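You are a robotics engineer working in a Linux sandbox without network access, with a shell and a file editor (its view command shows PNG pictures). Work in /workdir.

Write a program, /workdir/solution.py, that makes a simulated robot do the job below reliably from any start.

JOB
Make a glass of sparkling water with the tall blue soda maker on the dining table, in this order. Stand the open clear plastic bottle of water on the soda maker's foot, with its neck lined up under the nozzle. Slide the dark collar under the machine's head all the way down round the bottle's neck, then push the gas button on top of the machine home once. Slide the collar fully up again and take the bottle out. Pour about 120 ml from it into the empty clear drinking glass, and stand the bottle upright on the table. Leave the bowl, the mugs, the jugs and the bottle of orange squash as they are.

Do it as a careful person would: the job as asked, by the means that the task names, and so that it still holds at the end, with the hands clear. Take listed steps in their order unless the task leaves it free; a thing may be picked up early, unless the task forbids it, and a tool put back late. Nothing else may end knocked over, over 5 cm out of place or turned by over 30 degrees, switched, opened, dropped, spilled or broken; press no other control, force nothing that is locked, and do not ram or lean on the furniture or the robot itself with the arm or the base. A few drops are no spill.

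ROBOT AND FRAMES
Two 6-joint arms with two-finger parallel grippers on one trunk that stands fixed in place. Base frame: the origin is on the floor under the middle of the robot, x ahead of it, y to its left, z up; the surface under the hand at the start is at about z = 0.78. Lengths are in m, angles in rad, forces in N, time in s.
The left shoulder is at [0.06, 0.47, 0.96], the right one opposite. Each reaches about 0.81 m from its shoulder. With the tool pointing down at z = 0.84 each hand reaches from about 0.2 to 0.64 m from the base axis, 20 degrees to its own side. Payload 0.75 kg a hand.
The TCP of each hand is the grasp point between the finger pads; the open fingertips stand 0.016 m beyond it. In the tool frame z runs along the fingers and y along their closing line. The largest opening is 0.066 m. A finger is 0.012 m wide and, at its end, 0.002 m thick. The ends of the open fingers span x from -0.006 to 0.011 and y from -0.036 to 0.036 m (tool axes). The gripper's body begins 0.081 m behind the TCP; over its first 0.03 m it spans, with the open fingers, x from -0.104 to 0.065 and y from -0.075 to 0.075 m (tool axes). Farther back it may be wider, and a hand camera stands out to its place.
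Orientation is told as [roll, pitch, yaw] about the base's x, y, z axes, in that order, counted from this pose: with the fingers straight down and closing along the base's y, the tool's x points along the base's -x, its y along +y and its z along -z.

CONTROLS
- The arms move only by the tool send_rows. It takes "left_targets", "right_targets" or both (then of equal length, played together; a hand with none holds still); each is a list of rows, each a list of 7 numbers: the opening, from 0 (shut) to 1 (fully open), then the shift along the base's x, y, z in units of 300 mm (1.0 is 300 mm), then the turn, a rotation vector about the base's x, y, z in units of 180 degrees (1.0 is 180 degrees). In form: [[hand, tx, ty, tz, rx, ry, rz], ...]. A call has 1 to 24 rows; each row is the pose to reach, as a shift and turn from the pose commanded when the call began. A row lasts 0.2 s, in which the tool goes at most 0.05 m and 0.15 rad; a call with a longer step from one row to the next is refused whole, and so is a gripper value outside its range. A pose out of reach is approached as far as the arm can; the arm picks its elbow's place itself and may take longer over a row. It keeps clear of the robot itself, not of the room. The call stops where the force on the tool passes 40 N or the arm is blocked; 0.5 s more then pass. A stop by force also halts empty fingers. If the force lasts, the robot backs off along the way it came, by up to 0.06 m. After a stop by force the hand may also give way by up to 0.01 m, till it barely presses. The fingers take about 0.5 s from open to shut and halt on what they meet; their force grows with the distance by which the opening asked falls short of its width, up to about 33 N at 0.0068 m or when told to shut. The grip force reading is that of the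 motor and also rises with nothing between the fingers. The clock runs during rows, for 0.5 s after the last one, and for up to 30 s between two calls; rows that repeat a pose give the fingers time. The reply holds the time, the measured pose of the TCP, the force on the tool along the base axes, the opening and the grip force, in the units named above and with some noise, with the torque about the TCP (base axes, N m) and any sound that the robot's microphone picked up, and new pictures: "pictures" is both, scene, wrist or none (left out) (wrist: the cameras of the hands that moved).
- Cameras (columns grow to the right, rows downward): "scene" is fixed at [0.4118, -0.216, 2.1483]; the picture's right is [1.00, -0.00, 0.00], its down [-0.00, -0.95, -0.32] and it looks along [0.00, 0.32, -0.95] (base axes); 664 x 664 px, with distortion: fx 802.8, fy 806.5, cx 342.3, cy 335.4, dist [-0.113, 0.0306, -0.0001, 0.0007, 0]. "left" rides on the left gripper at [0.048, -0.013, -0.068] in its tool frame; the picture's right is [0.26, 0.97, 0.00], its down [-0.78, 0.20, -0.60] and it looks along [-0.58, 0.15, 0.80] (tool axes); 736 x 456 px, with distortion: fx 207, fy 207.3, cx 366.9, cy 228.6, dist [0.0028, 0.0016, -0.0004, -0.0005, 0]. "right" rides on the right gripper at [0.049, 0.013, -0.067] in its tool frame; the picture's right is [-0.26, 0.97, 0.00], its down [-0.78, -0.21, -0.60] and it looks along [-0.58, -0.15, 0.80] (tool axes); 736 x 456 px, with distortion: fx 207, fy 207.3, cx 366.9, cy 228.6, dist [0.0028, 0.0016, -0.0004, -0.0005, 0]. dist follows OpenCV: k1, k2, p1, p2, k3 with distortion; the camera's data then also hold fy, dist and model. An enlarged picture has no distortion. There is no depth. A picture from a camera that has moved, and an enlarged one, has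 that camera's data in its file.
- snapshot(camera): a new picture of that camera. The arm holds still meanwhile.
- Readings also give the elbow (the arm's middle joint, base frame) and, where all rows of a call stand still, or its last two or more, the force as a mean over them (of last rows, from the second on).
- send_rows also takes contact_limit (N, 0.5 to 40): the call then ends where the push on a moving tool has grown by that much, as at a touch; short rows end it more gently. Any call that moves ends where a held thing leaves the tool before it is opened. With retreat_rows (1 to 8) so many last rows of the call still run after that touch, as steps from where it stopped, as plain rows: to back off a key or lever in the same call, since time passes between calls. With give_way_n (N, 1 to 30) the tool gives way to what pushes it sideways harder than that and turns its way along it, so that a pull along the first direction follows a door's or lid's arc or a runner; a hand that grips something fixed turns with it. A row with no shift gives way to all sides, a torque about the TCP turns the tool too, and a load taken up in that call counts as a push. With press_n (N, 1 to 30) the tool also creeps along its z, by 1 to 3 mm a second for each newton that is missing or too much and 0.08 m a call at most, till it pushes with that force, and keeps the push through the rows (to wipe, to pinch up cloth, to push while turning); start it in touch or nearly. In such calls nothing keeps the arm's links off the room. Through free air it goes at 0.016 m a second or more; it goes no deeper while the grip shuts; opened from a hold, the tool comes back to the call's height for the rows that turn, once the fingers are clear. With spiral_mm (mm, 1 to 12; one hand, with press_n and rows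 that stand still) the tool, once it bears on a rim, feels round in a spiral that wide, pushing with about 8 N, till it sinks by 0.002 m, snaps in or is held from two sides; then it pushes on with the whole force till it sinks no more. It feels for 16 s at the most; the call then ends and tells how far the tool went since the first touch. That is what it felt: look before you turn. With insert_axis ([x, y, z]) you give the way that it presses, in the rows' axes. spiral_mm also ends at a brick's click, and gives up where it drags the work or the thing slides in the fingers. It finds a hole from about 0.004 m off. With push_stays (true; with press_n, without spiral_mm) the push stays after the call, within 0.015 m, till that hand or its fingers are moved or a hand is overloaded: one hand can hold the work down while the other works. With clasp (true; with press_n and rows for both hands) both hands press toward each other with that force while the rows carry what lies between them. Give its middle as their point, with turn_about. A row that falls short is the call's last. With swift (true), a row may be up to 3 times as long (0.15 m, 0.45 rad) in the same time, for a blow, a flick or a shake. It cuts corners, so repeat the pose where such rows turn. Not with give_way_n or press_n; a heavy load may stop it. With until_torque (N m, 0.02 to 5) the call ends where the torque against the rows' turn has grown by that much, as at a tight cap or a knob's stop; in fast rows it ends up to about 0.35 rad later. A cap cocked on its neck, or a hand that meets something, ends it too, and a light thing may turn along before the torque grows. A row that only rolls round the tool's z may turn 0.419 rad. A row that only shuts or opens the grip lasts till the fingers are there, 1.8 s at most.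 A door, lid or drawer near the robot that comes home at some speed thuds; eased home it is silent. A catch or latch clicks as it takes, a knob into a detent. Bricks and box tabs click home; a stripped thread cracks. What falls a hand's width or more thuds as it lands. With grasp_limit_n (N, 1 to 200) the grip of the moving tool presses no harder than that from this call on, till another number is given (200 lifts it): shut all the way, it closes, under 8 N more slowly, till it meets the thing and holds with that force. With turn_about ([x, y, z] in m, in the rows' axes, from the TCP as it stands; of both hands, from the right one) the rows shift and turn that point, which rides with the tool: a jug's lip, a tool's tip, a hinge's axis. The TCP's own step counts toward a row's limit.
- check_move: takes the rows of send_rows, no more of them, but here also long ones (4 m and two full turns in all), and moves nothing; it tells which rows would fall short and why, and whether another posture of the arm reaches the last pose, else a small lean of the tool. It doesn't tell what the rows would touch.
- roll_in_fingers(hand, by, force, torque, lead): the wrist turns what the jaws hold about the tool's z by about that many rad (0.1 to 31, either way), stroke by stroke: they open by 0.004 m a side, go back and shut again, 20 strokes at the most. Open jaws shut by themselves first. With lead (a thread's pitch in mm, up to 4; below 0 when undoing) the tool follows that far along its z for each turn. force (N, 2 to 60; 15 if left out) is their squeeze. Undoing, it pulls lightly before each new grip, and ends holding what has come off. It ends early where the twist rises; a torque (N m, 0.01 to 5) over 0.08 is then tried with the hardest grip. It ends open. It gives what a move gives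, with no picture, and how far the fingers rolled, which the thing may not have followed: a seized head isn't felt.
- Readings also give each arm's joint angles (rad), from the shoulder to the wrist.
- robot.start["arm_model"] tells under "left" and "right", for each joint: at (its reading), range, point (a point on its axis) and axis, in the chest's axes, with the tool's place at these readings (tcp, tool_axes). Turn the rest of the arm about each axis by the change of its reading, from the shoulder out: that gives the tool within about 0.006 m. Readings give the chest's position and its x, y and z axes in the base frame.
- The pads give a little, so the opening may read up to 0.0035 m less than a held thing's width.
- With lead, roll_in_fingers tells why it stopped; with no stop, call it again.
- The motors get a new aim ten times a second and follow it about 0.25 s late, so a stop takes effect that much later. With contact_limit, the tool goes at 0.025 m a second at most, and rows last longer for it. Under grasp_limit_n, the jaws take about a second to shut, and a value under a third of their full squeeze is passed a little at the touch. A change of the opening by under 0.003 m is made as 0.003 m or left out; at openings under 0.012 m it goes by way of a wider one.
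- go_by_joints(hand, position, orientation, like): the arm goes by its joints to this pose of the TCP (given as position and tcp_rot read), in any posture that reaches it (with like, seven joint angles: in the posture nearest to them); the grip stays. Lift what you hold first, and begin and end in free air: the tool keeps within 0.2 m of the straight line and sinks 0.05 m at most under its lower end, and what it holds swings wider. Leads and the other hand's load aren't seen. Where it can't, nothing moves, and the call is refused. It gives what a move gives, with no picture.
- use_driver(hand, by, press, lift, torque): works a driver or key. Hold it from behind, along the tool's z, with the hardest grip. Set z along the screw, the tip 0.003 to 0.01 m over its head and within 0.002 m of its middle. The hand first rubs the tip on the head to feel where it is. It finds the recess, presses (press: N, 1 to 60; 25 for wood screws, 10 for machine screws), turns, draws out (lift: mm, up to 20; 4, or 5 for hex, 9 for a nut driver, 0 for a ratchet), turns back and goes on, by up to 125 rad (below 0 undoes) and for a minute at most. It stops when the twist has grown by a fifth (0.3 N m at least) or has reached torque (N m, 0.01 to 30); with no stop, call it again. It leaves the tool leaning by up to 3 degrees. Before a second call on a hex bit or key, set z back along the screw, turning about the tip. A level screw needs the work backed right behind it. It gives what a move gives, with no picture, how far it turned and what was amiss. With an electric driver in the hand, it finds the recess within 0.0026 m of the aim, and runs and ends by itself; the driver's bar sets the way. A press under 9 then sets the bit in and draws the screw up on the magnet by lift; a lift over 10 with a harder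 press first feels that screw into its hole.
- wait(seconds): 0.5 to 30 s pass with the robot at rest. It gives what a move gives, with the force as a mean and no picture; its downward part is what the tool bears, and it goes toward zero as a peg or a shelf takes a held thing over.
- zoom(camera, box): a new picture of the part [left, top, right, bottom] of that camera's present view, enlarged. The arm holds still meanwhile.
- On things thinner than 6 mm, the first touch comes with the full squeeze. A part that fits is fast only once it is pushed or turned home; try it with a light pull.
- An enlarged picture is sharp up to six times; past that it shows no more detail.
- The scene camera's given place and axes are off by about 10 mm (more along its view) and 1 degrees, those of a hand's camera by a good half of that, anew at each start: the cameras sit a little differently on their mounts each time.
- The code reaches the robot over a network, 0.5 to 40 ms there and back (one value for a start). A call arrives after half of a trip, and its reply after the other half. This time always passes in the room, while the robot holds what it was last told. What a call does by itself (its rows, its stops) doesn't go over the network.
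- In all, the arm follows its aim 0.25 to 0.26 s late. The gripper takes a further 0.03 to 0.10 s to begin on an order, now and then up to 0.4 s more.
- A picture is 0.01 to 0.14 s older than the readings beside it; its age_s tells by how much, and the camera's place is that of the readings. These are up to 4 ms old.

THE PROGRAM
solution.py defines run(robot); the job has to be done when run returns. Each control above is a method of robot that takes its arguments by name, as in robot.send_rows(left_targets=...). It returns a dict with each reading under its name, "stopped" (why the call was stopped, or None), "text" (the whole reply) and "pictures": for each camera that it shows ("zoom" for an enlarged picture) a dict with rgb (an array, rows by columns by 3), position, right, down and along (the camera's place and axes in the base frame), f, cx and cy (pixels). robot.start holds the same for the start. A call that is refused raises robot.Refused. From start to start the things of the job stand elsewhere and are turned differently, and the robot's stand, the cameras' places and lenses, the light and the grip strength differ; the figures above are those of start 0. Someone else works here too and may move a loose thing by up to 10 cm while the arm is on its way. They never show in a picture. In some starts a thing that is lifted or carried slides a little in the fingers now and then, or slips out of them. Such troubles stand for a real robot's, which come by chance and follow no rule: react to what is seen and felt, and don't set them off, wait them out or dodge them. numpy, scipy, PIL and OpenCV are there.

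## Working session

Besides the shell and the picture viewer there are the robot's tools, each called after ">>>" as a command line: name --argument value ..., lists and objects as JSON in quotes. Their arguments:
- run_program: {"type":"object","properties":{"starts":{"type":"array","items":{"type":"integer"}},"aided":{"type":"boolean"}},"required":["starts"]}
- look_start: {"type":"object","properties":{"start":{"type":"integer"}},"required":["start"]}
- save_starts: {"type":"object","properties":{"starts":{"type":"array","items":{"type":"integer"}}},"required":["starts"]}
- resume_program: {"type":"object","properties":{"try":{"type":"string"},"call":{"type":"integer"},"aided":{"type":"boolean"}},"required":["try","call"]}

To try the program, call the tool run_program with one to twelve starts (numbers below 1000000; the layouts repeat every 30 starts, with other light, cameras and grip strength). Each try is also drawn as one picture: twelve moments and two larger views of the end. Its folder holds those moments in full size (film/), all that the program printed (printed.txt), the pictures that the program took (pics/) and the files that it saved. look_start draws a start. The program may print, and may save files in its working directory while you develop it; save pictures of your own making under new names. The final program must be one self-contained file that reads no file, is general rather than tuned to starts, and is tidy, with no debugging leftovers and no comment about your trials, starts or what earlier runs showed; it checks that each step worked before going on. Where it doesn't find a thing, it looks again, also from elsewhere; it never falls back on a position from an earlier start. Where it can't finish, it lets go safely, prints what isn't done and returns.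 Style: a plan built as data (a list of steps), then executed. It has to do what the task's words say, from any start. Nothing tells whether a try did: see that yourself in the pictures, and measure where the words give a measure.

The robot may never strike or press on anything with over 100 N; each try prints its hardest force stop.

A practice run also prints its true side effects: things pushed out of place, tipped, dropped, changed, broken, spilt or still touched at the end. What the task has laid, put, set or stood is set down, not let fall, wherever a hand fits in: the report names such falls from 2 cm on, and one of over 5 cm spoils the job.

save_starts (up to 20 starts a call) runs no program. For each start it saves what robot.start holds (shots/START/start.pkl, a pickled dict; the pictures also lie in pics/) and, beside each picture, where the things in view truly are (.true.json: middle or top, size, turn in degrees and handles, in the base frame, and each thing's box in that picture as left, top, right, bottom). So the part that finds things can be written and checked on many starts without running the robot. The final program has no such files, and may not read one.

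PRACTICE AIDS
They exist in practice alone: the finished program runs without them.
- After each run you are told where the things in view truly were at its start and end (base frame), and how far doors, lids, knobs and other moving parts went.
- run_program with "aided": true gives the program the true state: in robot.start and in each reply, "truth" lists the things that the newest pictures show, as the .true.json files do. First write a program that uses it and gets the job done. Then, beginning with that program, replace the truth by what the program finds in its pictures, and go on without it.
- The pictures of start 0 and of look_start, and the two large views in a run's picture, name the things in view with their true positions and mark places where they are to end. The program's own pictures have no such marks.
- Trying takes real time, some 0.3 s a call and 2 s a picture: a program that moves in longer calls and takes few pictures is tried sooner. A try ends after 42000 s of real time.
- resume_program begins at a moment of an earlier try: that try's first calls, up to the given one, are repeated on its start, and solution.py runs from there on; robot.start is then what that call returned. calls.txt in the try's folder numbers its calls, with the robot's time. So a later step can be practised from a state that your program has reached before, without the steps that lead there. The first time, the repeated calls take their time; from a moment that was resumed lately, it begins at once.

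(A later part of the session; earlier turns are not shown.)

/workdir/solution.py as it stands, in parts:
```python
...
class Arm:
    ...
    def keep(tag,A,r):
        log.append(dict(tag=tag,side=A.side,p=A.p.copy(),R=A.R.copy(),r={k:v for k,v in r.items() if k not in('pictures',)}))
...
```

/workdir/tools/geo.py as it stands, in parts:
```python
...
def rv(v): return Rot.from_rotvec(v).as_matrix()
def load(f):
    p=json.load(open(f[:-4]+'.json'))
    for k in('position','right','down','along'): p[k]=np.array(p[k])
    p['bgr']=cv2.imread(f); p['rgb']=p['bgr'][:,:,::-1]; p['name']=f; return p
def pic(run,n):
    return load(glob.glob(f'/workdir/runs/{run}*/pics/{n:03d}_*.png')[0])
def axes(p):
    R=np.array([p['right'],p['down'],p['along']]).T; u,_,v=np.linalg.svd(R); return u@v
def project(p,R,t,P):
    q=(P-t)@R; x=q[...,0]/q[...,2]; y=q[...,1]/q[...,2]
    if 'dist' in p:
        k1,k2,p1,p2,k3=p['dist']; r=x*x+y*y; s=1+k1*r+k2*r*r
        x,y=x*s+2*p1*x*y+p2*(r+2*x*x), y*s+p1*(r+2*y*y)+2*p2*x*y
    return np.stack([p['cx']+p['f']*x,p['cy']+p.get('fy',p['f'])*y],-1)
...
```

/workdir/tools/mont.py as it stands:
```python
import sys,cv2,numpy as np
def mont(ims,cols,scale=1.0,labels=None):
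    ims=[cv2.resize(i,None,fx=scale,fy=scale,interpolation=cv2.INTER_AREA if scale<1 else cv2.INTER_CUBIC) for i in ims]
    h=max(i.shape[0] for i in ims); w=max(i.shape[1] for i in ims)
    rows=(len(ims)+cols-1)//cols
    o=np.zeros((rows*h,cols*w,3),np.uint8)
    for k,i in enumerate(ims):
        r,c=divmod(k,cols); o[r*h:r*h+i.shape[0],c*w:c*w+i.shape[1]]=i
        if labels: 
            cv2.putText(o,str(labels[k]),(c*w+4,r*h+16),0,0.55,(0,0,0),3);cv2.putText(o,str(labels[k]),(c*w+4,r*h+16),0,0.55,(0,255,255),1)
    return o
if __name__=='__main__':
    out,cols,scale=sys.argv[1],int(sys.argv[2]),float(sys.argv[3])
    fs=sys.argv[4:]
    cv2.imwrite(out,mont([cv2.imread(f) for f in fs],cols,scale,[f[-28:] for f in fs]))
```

View /workdir/view/a.png

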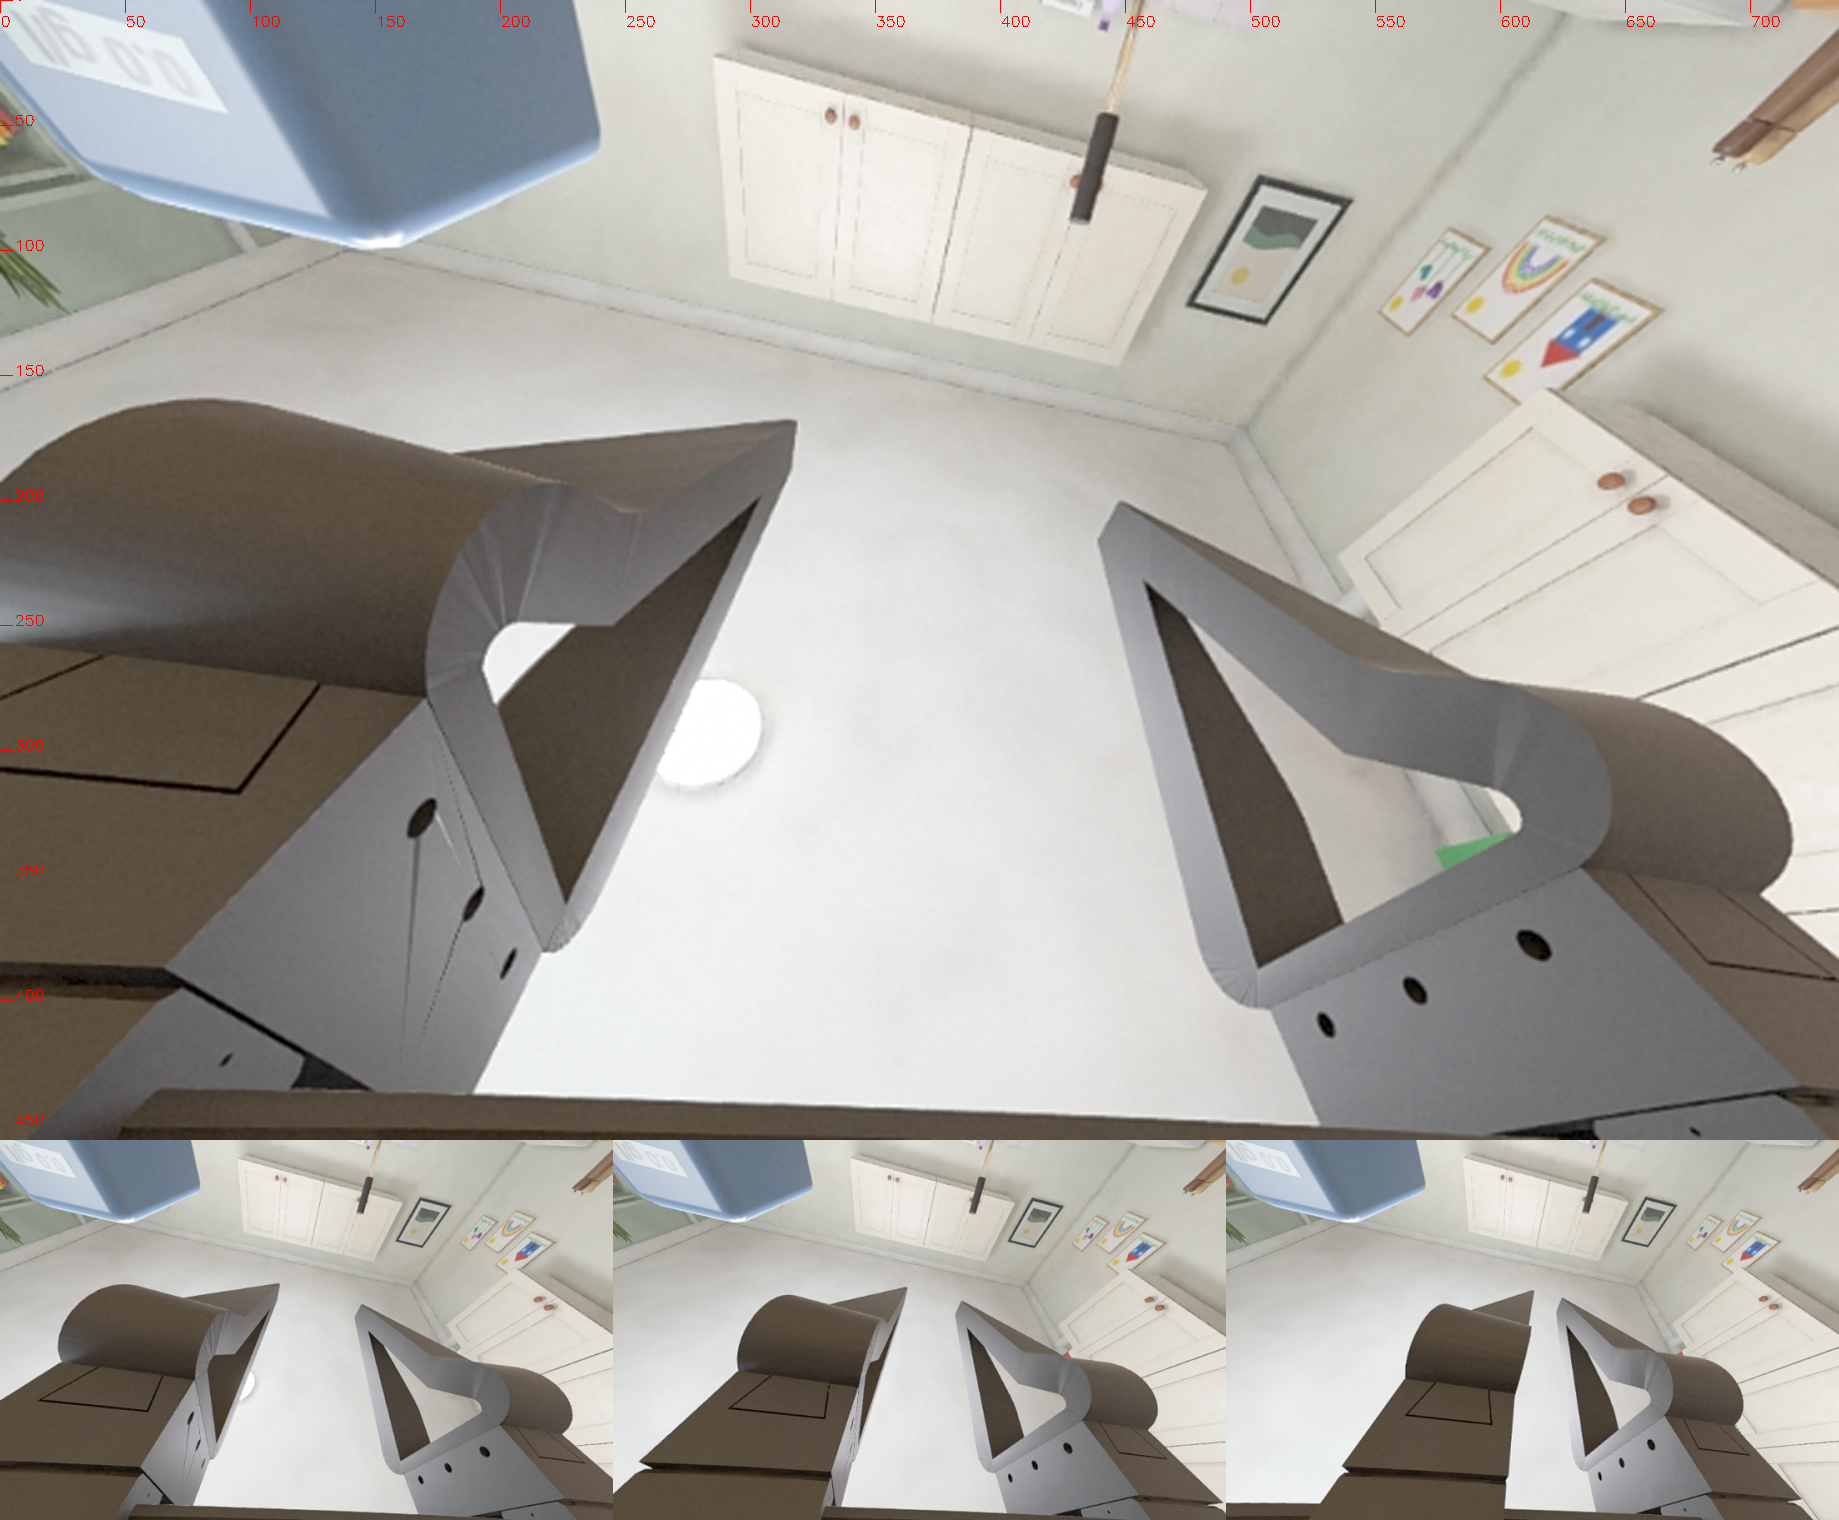

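```bash
cd /workdir; cat > tools/ffit.py <<'E'
from geo import *
import pickle
R0=np.diag([-1.,1.,-1.])
def rpy2R(a): return Rot.from_euler('xyz',a).as_matrix()@R0
def samp(im,U):
    return cv2.remap(im,U.astype(np.float32),None,cv2.INTER_LINEAR,borderMode=cv2.BORDER_REPLICATE)
V=[]
def add(p,r,side,key):
    R=rpy2R(r[side+'_tcp_rot']); t=np.array(r[side+'_position'])
    g=cv2.GaussianBlur(p['rgb'].astype(np.float32).mean(2),(0,0),.7)
    V.append(dict(p=p,g=g,R=R.T@axes(p),t=R.T@(p['position']-t),op=r[side+'_opening'],key=key,side=side))
for s in range(40):
    r=pickle.load(open(f'/workdir/shots/{s}/start.pkl','rb'))
    for side in('left','right'): add(r['pictures'][side],r,side,(s,side))
L=[l for l in pickle.load(open('/workdir/runs/007_start6/log.pkl','rb'))['log'] if l['tag']=='open']
for side in('left','right'):
    for f,l in zip(sorted(glob.glob(f'/workdir/runs/007_start6/pics/*{side}.png'))[1:],L): add(load(f),l['r'],side,(6,side))
for side in('left','right'):
    vs=[v for v in V if v['side']==side][:40]; t=np.mean([v['t'] for v in vs],0); R=Rot.from_matrix([v['R'] for v in vs]).mean().as_matrix()
    print(side,t.round(5),np.std([v['t'] for v in vs],0).round(5),R.T.round(4))
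    for v in V:
        if v['side']==side: v['t']=t; v['R']=R
print([v['op'] for v in V[80:]])
# A: upper tip, B: lower tip, C: back along the upper edge, E, D: lower outer edge
F=np.array([-.004,0,.016, .006,0,.016, -.016,0, .006,.002,.016,.014])
def lines(F,op):
    o=[]
    for s in(-1,1):
        f=lambda x,y,z: np.array([x,s*(op/2+y),z])
        A,B,C,E,D=f(*F[0:3]),f(*F[3:6]),f(F[6],F[7],-.035),f(F[8],F[9],.015),f(F[10],F[11],-.012)
        o+=[(A,C,[-1,0,0],12),(A,B,[0,0,1],4),(E,D,[1,s*1,0],10)]
    P=np.vstack([a+(b-a)*((np.arange(n)+1)/(n+1))[:,None] for a,b,_,n in o]); T=np.vstack([np.tile(b-a,(n,1)) for a,b,_,n in o]); N=np.vstack([np.tile(k,(n,1)) for a,b,k,n in o])
    return P,T,N
def pr(v,x,P): return project(v['p'],rv(x[3:])@v['R'],v['t']+x[:3],P)
def match(v,x,F,w):
    P,T,N=lines(F,v['op']); u=pr(v,x,P); t=pr(v,x,P+T*1e-3)-u; n=np.c_[t[:,1],-t[:,0]]; n/=np.linalg.norm(n,axis=1)[:,None]; n*=np.sign(((pr(v,x,P+N*1e-4)-u)*n).sum(1))[:,None]
    s=np.arange(-w-1,w+1.01,.5); g=samp(v['g'],u[:,None]+n[:,None]*s[None,:,None]); sc=(g[:,4:]-g[:,:-4])*np.clip((130-g[:,:-4])/30,0,1); s=s[2:-2]
    k=sc.argmax(1); i=np.arange(len(k)); ok=(sc[i,k]>15)&(k>0)&(k<len(s)-1); k=np.clip(k,1,len(s)-2); a,b,c=sc[i,k-1],sc[i,k],sc[i,k+1]
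    if v['op']<.04: ok&=(np.sign(P[:,1])!=np.sign(v['t'][1]))|(N[:,0]==1)
    return np.where(ok)[0],(u+n*(s[k]+.25*(a-c)/(a-2*b+c-1e-9))[:,None])[ok],n[ok]
def res(v,x,F,m): return ((pr(v,x,lines(F,v['op'])[0][m[0]])-m[1])*m[2]).sum(1)
keys=sorted({v['key'] for v in V}); X={k:np.zeros(6) for k in keys}
Pm=np.diag([1/.003**2]*3+[1/.006**2]*3)
for w in(30,25,20,15,10,8,6,4,3,3,2,2):
    A=np.eye(12)/.01**2; b=np.zeros(12); keep={}; tot=[]
    for k in keys:
        x=X[k]; Hxx=Pm.copy(); Hxg=np.zeros((6,12)); bx=-Pm@x
        for v in V:
            if v['key']!=k: continue
            m=match(v,x,F,w); r=res(v,x,F,m); sg=max(.4,w/4); W=1/(1+(r/sg)**2)/sg**2; tot+=list(r)
            Jx=np.array([(res(v,x+e*1e-6,F,m)-r)/1e-6 for e in np.eye(6)]).T; Jg=np.array([(res(v,x,F+e*1e-6,m)-r)/1e-6 for e in np.eye(12)]).T
            Hxx+=Jx.T@(Jx*W[:,None]); Hxg+=Jx.T@(Jg*W[:,None]); bx+=-Jx.T@(W*r); A+=Jg.T@(Jg*W[:,None]); b+=-Jg.T@(W*r)
        H=np.linalg.inv(Hxx); A-=Hxg.T@H@Hxg; b-=Hxg.T@H@bx; keep[k]=(H,Hxg,bx)
    dg=np.linalg.solve(A,b); F=F+dg
    for k,(H,Hg,bx) in keep.items(): X[k]=X[k]+H@(bx-Hg@dg)
    print(w,len(tot),np.median(np.abs(tot)).round(3),(F*1000).round(2))
x=np.array(list(X.values())); print('mean',(x.mean(0)*1000).round(2),'sd',(x.std(0)*1000).round(2),'max',(np.abs(x).max(0)*1000).round(1))
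ims=[]
for v in V[:4]+V[80:84]+V[85:86]:
    im=v['p']['rgb'][:,:,::-1].copy()
    for u in pr(v,X[v['key']],lines(F,v['op'])[0]): cv2.circle(im,tuple((u*16).astype(int).tolist()),20,(0,0,255),-1,cv2.LINE_AA,4)
    ims.append(im[120:420,120:620])
cv2.imwrite('/workdir/view/a.png',mont(ims,3,1.2))
E
cd tools; time python3 ffit.py
```

```text
left [ 0.04769 -0.01251 -0.0684 ] [0.00069 0.0004  0.00046] [[ 2.558e-01  9.667e-01  1.000e-04]
 [-7.758e-01  2.054e-01 -5.967e-01]
 [-5.768e-01  1.526e-01  8.025e-01]]
right [ 0.04761  0.0126  -0.06785] [0.00037 0.00036 0.00019] [[-2.561e-01  9.667e-01 -3.000e-04]
 [-7.757e-01 -2.057e-01 -5.966e-01]
 [-5.768e-01 -1.526e-01  8.025e-01]]
[0.066, 0.05, 0.033, 0.017, 0.066, 0.05, 0.033, 0.017]
30 4318 7.519 [ -3.34   1.32  16.4    6.     0.71  19.45 -19.8    4.55   8.95   5.
  14.97  16.17]
25 4459 1.8 [  0.12  -0.28  15.05   7.07  -0.43  15.93 -17.23   3.98   9.87   1.82
  15.39  13.52]
20 4457 0.756 [  1.78  -1.29  12.86   7.42  -1.19  13.11 -15.23   3.11  10.37   0.26
  15.82  12.09]
15 4445 0.521 [  2.11  -1.56  12.12   7.46  -1.49  12.26 -14.61   2.83  10.47  -0.05
  15.98  11.54]
10 4363 0.367 [  2.13  -1.61  11.98   7.46  -1.54  12.1  -14.52   2.78  10.55  -0.27
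  16.11  11.17]
8 4357 0.258 [  1.85  -1.43  12.46   7.45  -1.36  12.58 -15.     3.05  10.47   0.05
  16.    11.57]
6 4346 0.207 [  1.29  -1.05  13.48   7.42  -0.97  13.62 -15.93   3.54  10.25   0.84
  15.81  12.22]
4 4327 0.16 [  0.67  -0.63  14.61   7.39  -0.53  14.78 -16.94   4.08  10.02   1.65
  15.6   12.93]
3 4319 0.117 [  0.21  -0.31  15.42   7.36  -0.19  15.64 -17.66   4.46   9.87   2.13
  15.44  13.46]
3 4316 0.094 [  0.09  -0.24  15.62   7.36  -0.11  15.86 -17.8    4.54   9.85   2.22
  15.41  13.56]
2 4316 0.093 [-6.000e-02 -1.300e-01  1.591e+01  7.340e+00  1.000e-02  1.618e+01
 -1.805e+01  4.680e+00  9.800e+00  2.390e+00  1.538e+01  1.367e+01]
2 4315 0.083 [ -0.12  -0.09  16.01   7.34   0.05  16.29 -18.11   4.71   9.78   2.46
  15.37  13.69]
mean [ 0.   -0.49 -0.   -1.5   0.   -0.8 ] sd [4.36 3.28 6.35 5.88 3.81 6.11] max [10.9  7.6 16.3 19.5  9.  22. ]
real	0m3.967s
user	0m3.845s
sys	0m0.249s
```

View /workdir/view/a.png

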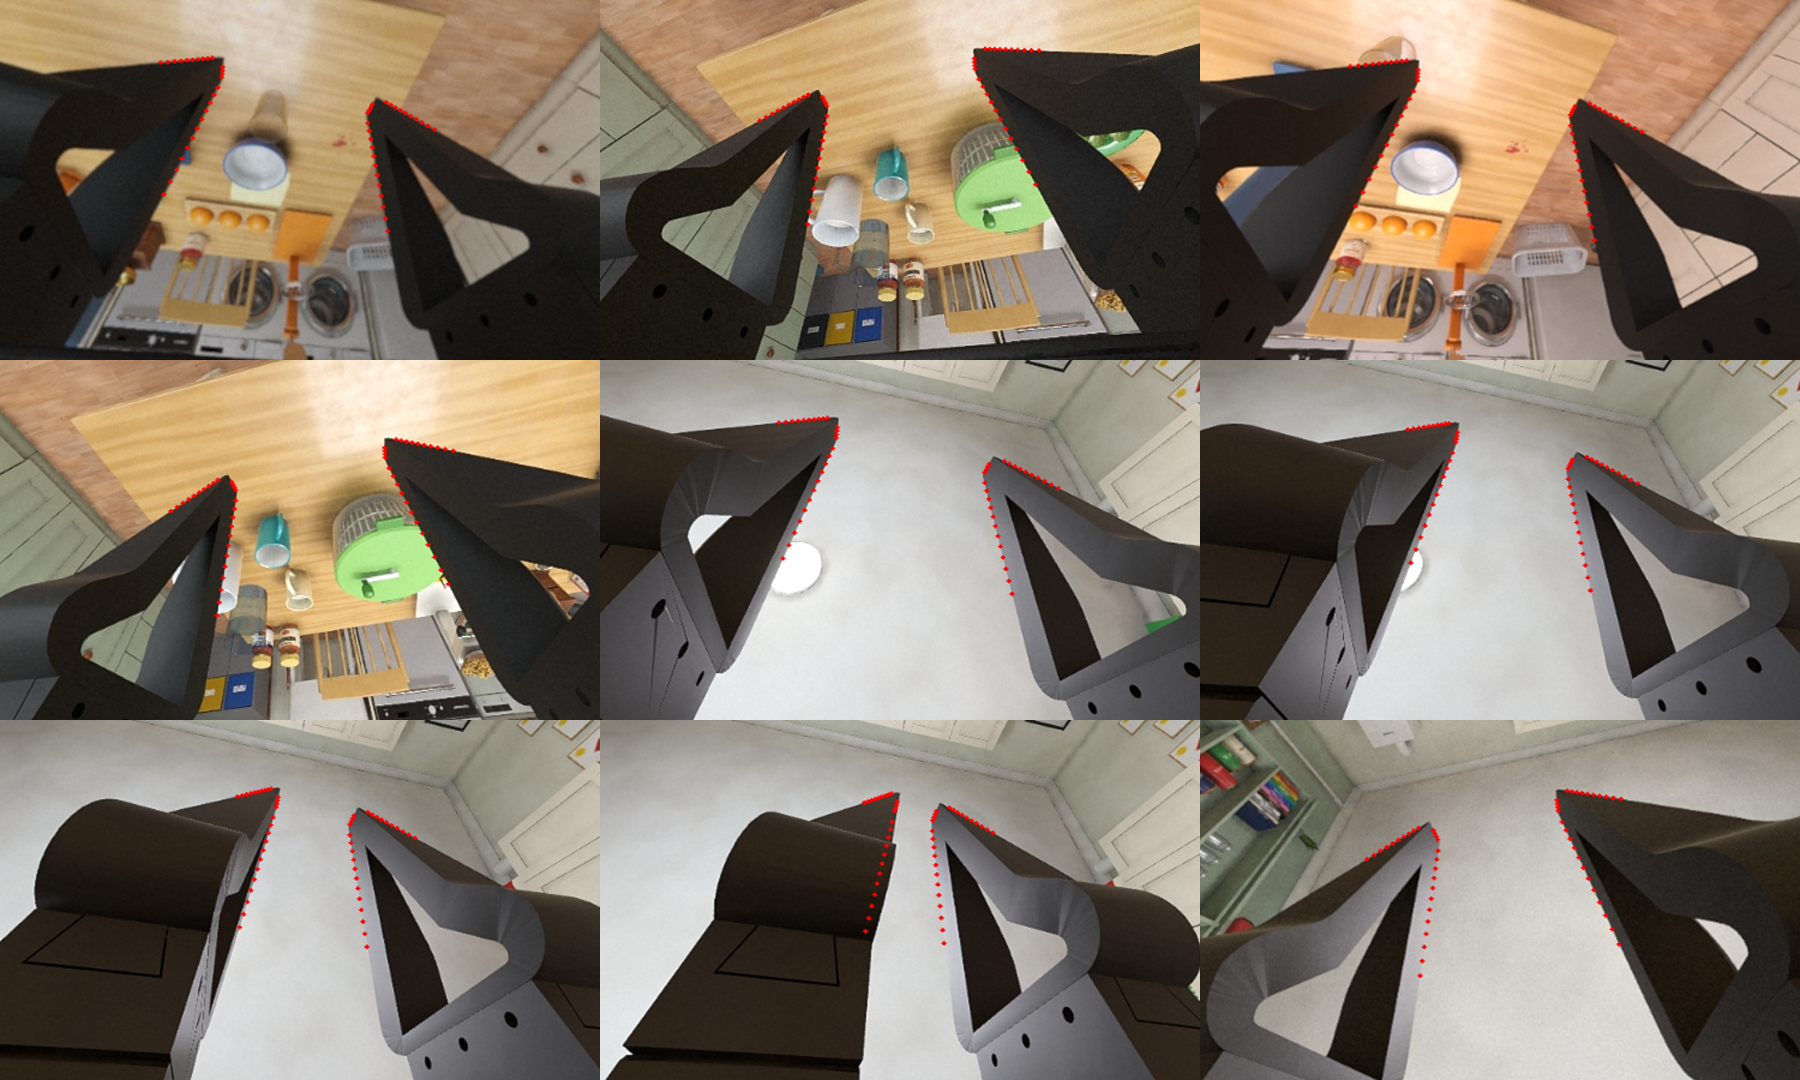

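```bash
cd /workdir/tools; sed -i 's/np.clip((130-g\[:,:-4\])\/30,0,1)/np.clip((170-g[:,:-4])\/30,0,1)/; s/m=match(v,x,F,w); r=res(v,x,F,m); sg=max(.4,w\/4)/m=match(v,x,F,w*(2 if k[0]==6 else 1)); r=res(v,x,F,m); sg=max(.4,w\/4)*(1 if k[0]==6 else 2.5)/; s/for w in(30,25,20,15,10,8,6,4,3,3,2,2)/for w in(30,25,20,15,10,8,8,6,6,4,4,3,3,2,2,2)/; s/sg=max(.4,w\/4)/sg=max(.4,w\/4)/' ffit.py; python3 ffit.py | tail -5; sed -i 's/^F=.*/F=np.array([0,0,.016, .0073,0,.016, -.014,0.001, .0095,.002,.0155,.0137])/' ffit.py;  python3 ffit.py | tail -3
```

```text
2 4344 0.109 [  0.07  -0.19  15.79   7.02  -0.09  16.03 -17.88   4.61   9.94   2.23
  15.43  13.7 ]
2 4349 0.109 [  0.06  -0.19  15.82   7.02  -0.09  16.05 -17.9    4.62   9.94   2.23
  15.42  13.74]
mean [ 0.   -0.37 -0.   -0.71  0.   -0.19] sd [4.42 3.25 6.15 4.29 2.01 4.86] max [10.9  7.8 16.1 14.6  6.  16.2]
2 4392 0.111 [  0.2   -0.2   15.5    8.01  -0.08  15.73 -17.71   4.6    9.98   2.11
  15.46  13.65]
mean [-0.   -0.3   0.   -0.77  0.   -0.35] sd [4.61 3.27 6.32 4.27 2.03 5.1 ] max [13.3  7.9 15.8 14.6  5.9 16.4]
```

View /workdir/view/a.png

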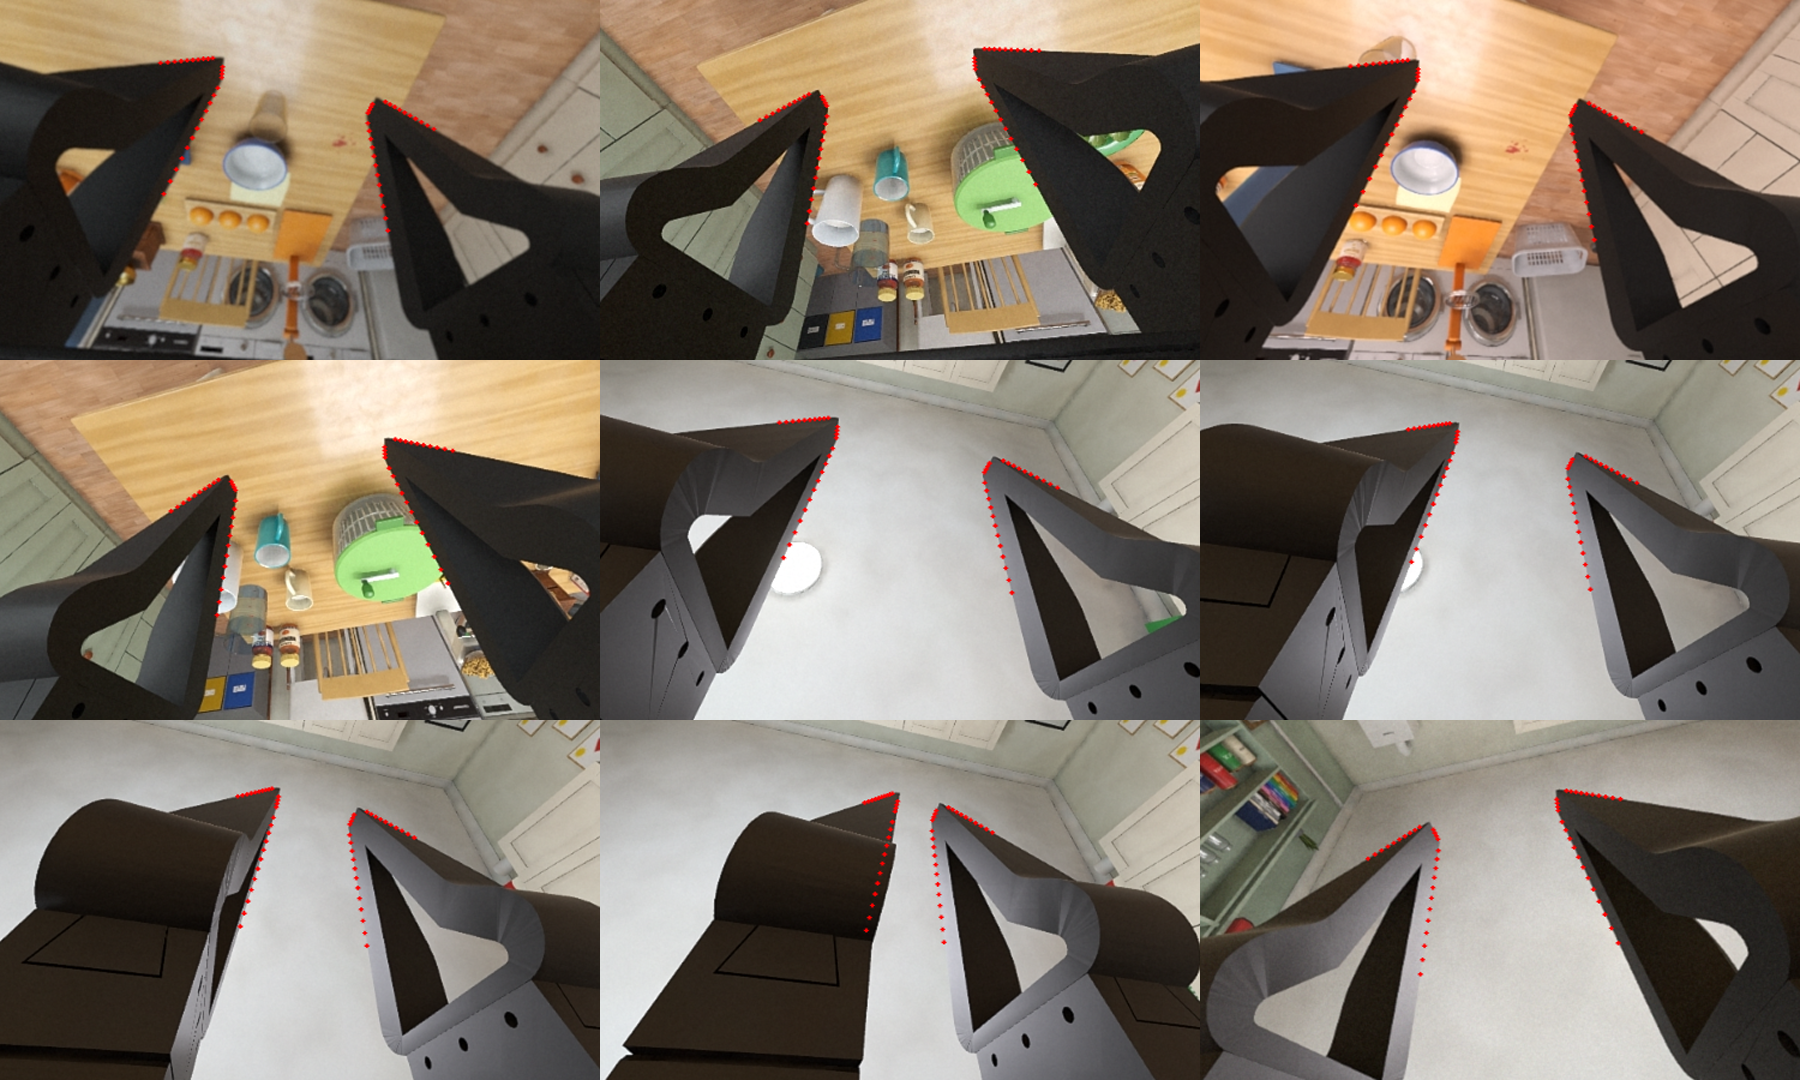

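```bash
cd /workdir/tools; sed -i 's/o+=\[(A,C,\[-1,0,0\],12),(A,B,\[0,0,1\],4),(E,D,\[1,s\*1,0\],10)\]/o+=[(A,C,[0,-s,0],12),(A,B,[0,-s,0],4),(E,D,[1,0,0],10)]/' ffit.py; python3 ffit.py | tail -8
```

```text
  15.49  13.56]
2 4391 0.156 [  0.24  -0.23  15.44   8.02  -0.12  15.64 -17.68   4.58   9.98   2.1
  15.47  13.64]
2 4391 0.112 [  0.19  -0.2   15.52   8.01  -0.09  15.72 -17.71   4.6    9.98   2.13
  15.46  13.66]
2 4392 0.111 [  0.2   -0.2   15.5    8.01  -0.08  15.73 -17.71   4.6    9.98   2.11
  15.46  13.65]
mean [-0.   -0.3   0.   -0.77  0.   -0.35] sd [4.61 3.27 6.32 4.27 2.03 5.1 ] max [13.3  7.9 15.8 14.6  5.9 16.4]
```

View /workdir/view/a.png

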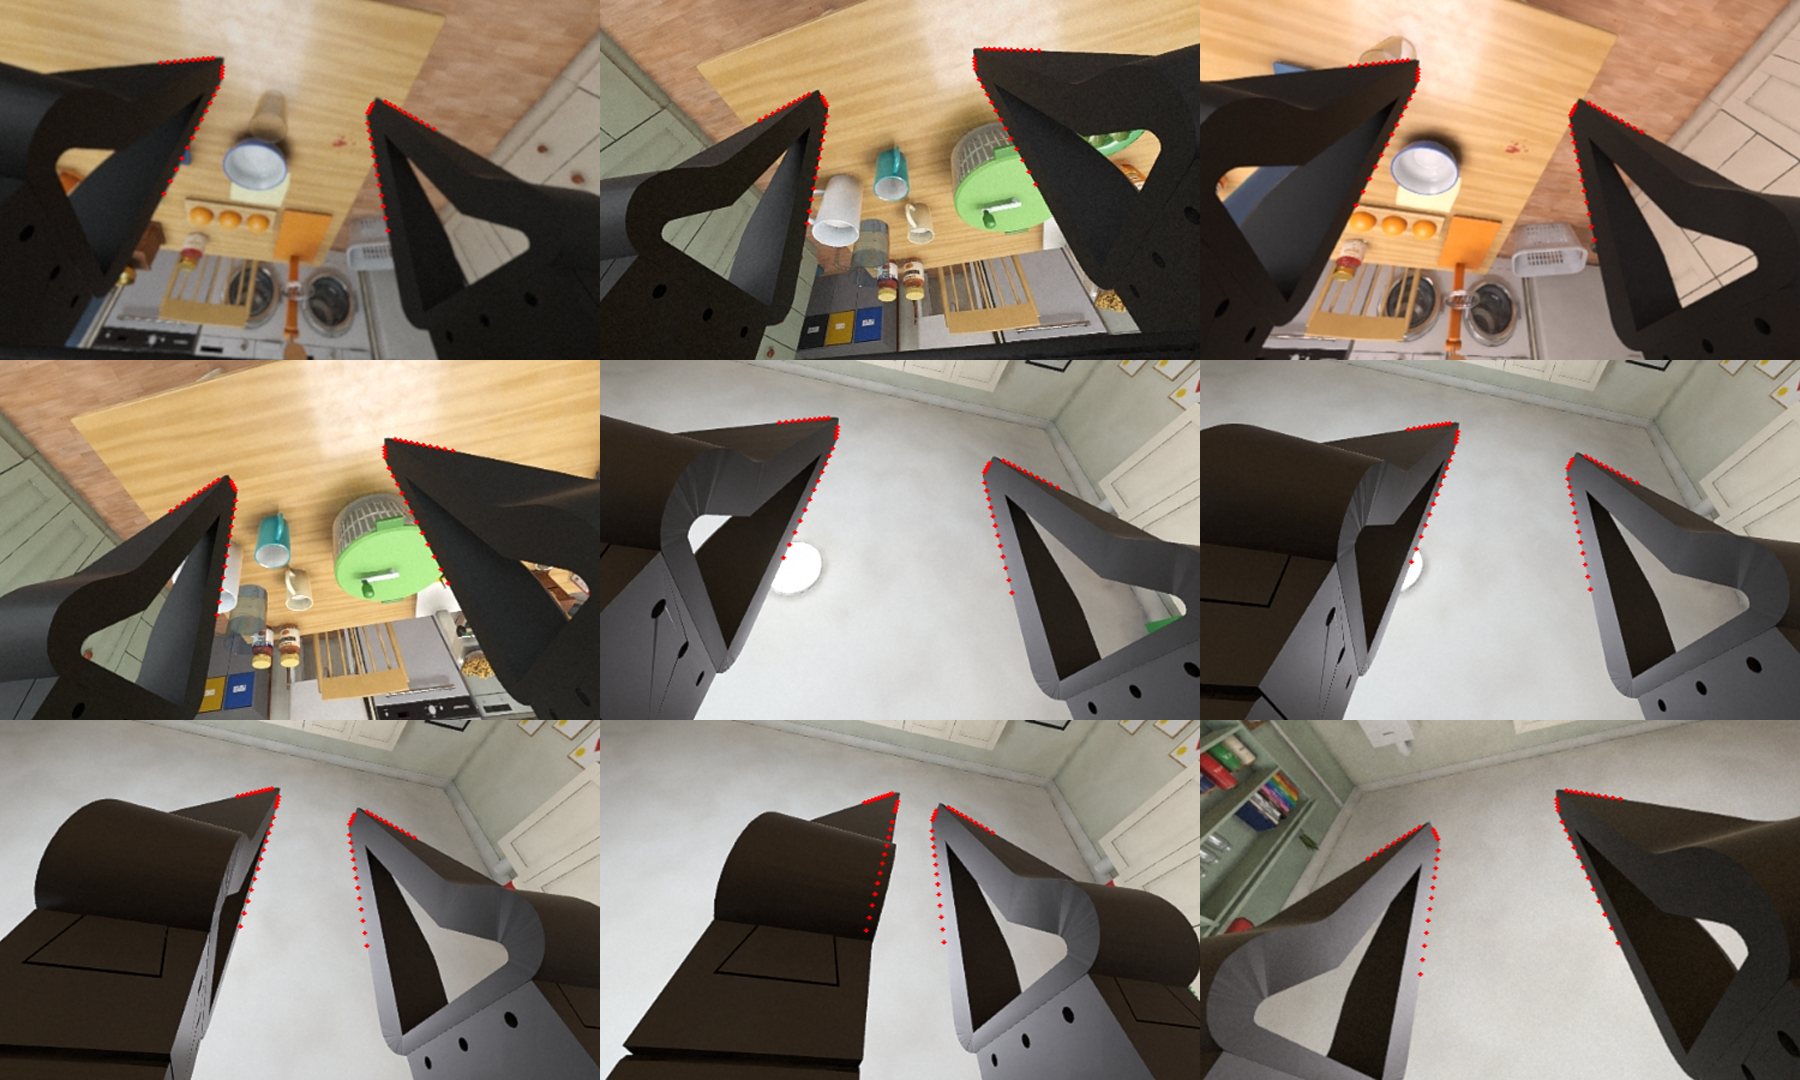

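```bash
cd /workdir/tools; cat >> ffit.py <<'E'
for i in(12,13,80,81,82,83,84,85,86,87):
    v=V[i]; m=match(v,X[v['key']],F,10); r=np.full(52,np.nan); r[m[0]]=res(v,X[v['key']],F,m); print(i,v['key'],v['op'],' '.join('%4.1f'%a for a in r[[0,4,8,11,13,17,24,26,30,34,37,39,43,50]]))
print(X[(6,'left')]*1000,X[(6,'right')]*1000)
v=V[82]; im=cv2.resize(v['p']['rgb'][:,:,::-1],None,fx=4,fy=4,interpolation=cv2.INTER_CUBIC)
for u in pr(v,X[v['key']],lines(F,v['op'])[0]): cv2.circle(im,tuple(((u+.5)*4).astype(int).tolist()),2,(0,0,255),-1,cv2.LINE_AA)
cv2.imwrite('/workdir/view/a.png',im[600:1500,1000:2100])
E
python3 ffit.py | tail -12
```

```text
12 (6, 'left') 0.066 -0.1  0.0  0.2 -0.4  0.0 -0.2  0.0 -0.1 -0.1 -0.1 -0.2 -0.2  0.2  0.0
13 (6, 'right') 0.066 -0.0  0.0 -0.0  0.1 -0.0 -0.0  0.0 -0.0 -0.0 -0.0  0.1 -0.1 -0.0  0.3
80 (6, 'left') 0.066 -0.2  0.0  0.1  0.7 -0.0 -0.2 -0.0 -0.1 -0.1  0.4  0.2 -0.2  0.1  0.0
81 (6, 'left') 0.05 -0.0 -0.0  5.0  5.5  0.0 -0.1 -0.0 -0.2  0.1  nan  nan -0.0 -0.1  0.1
82 (6, 'left') 0.033  nan  nan  nan  nan  nan -0.1  0.1 -0.0  nan  nan  nan -0.0 -0.0  0.1
83 (6, 'left') 0.017  nan  nan  nan  nan  nan  0.2 -0.0  0.1  nan  nan  nan  0.2 -0.0  0.0
84 (6, 'right') 0.066 -0.1  nan  nan  nan -0.3 -0.0  0.0 -0.0 -0.0  0.0  0.2 -0.2 -0.1  0.2
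85 (6, 'right') 0.05 -0.1  nan  nan  nan -0.1 -0.0  0.1 -0.1  0.1  0.2  0.2 -0.1 -0.0 -0.3
86 (6, 'right') 0.033 -0.0  nan  nan  nan -0.0  0.0 -0.0  nan  nan  nan  nan  nan -0.0  0.2
87 (6, 'right') 0.017  0.3  9.2  nan  nan  0.2  0.0  0.0  nan  nan  nan  nan  nan -0.1 -0.2
[ 1.17655363 -7.87377244 -9.7497064  -4.5218158   4.99084982  2.6554121 ] [  2.91410223  -0.39965608  -2.83864052 -14.60347645   5.87037891
   1.07824748]
```

View /workdir/view/a.png

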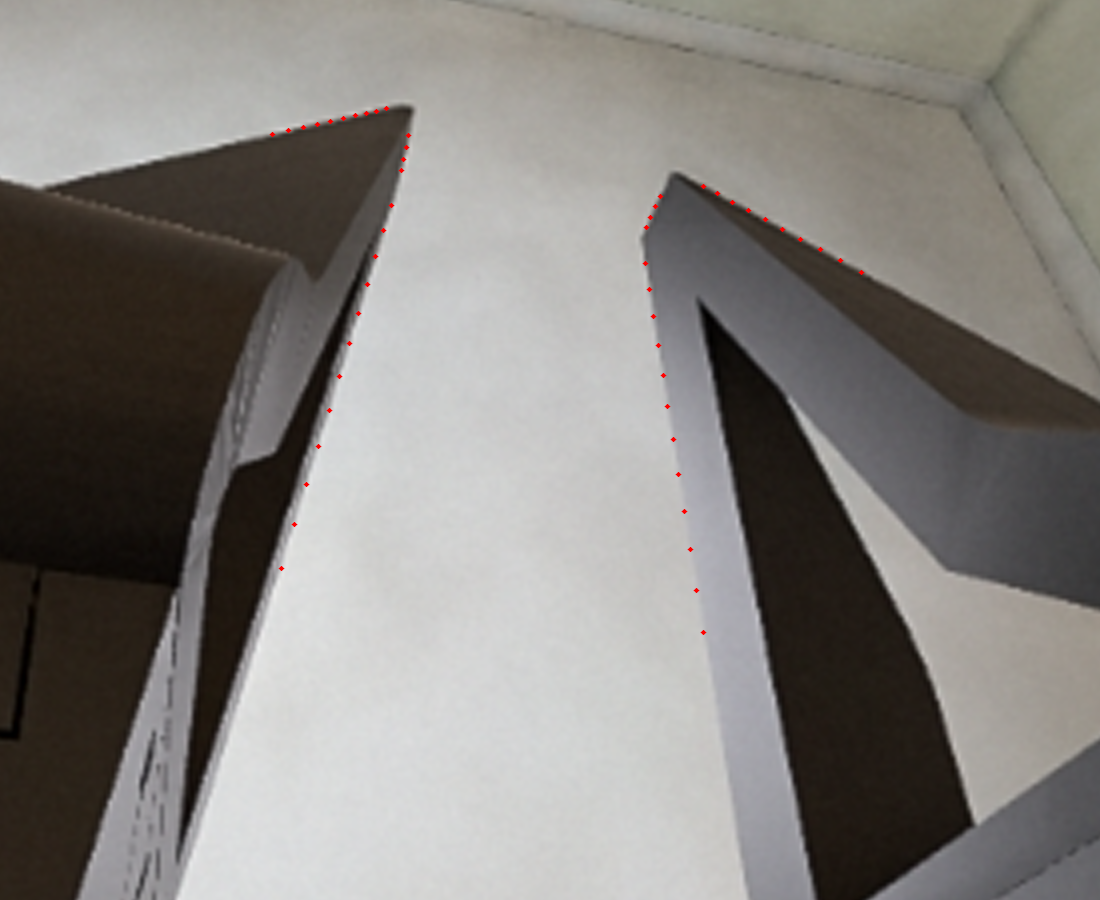

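```bash
cd /workdir; cat > tools/bfit.py <<'E'
from geo import *
p=pic('004',5); q=pic('004',6); w=pic('004',4)
im=[cv2.resize(a['bgr'],None,fx=2,fy=2,interpolation=cv2.INTER_CUBIC) for a in(p,q)]
for o in im:
    for x in range(0,736,50): cv2.line(o,(x*2,0),(x*2,12),(0,0,255)); cv2.putText(o,str(x),(x*2,26),0,.5,(0,0,255))
    for y in range(0,456,50): cv2.line(o,(0,y*2),(12,y*2),(0,0,255)); cv2.putText(o,str(y),(14,y*2),0,.5,(0,0,255))
cv2.imwrite('/workdir/view/a.png',np.vstack(im))
E
cd tools; python3 bfit.py
```

```text
(no output)
```

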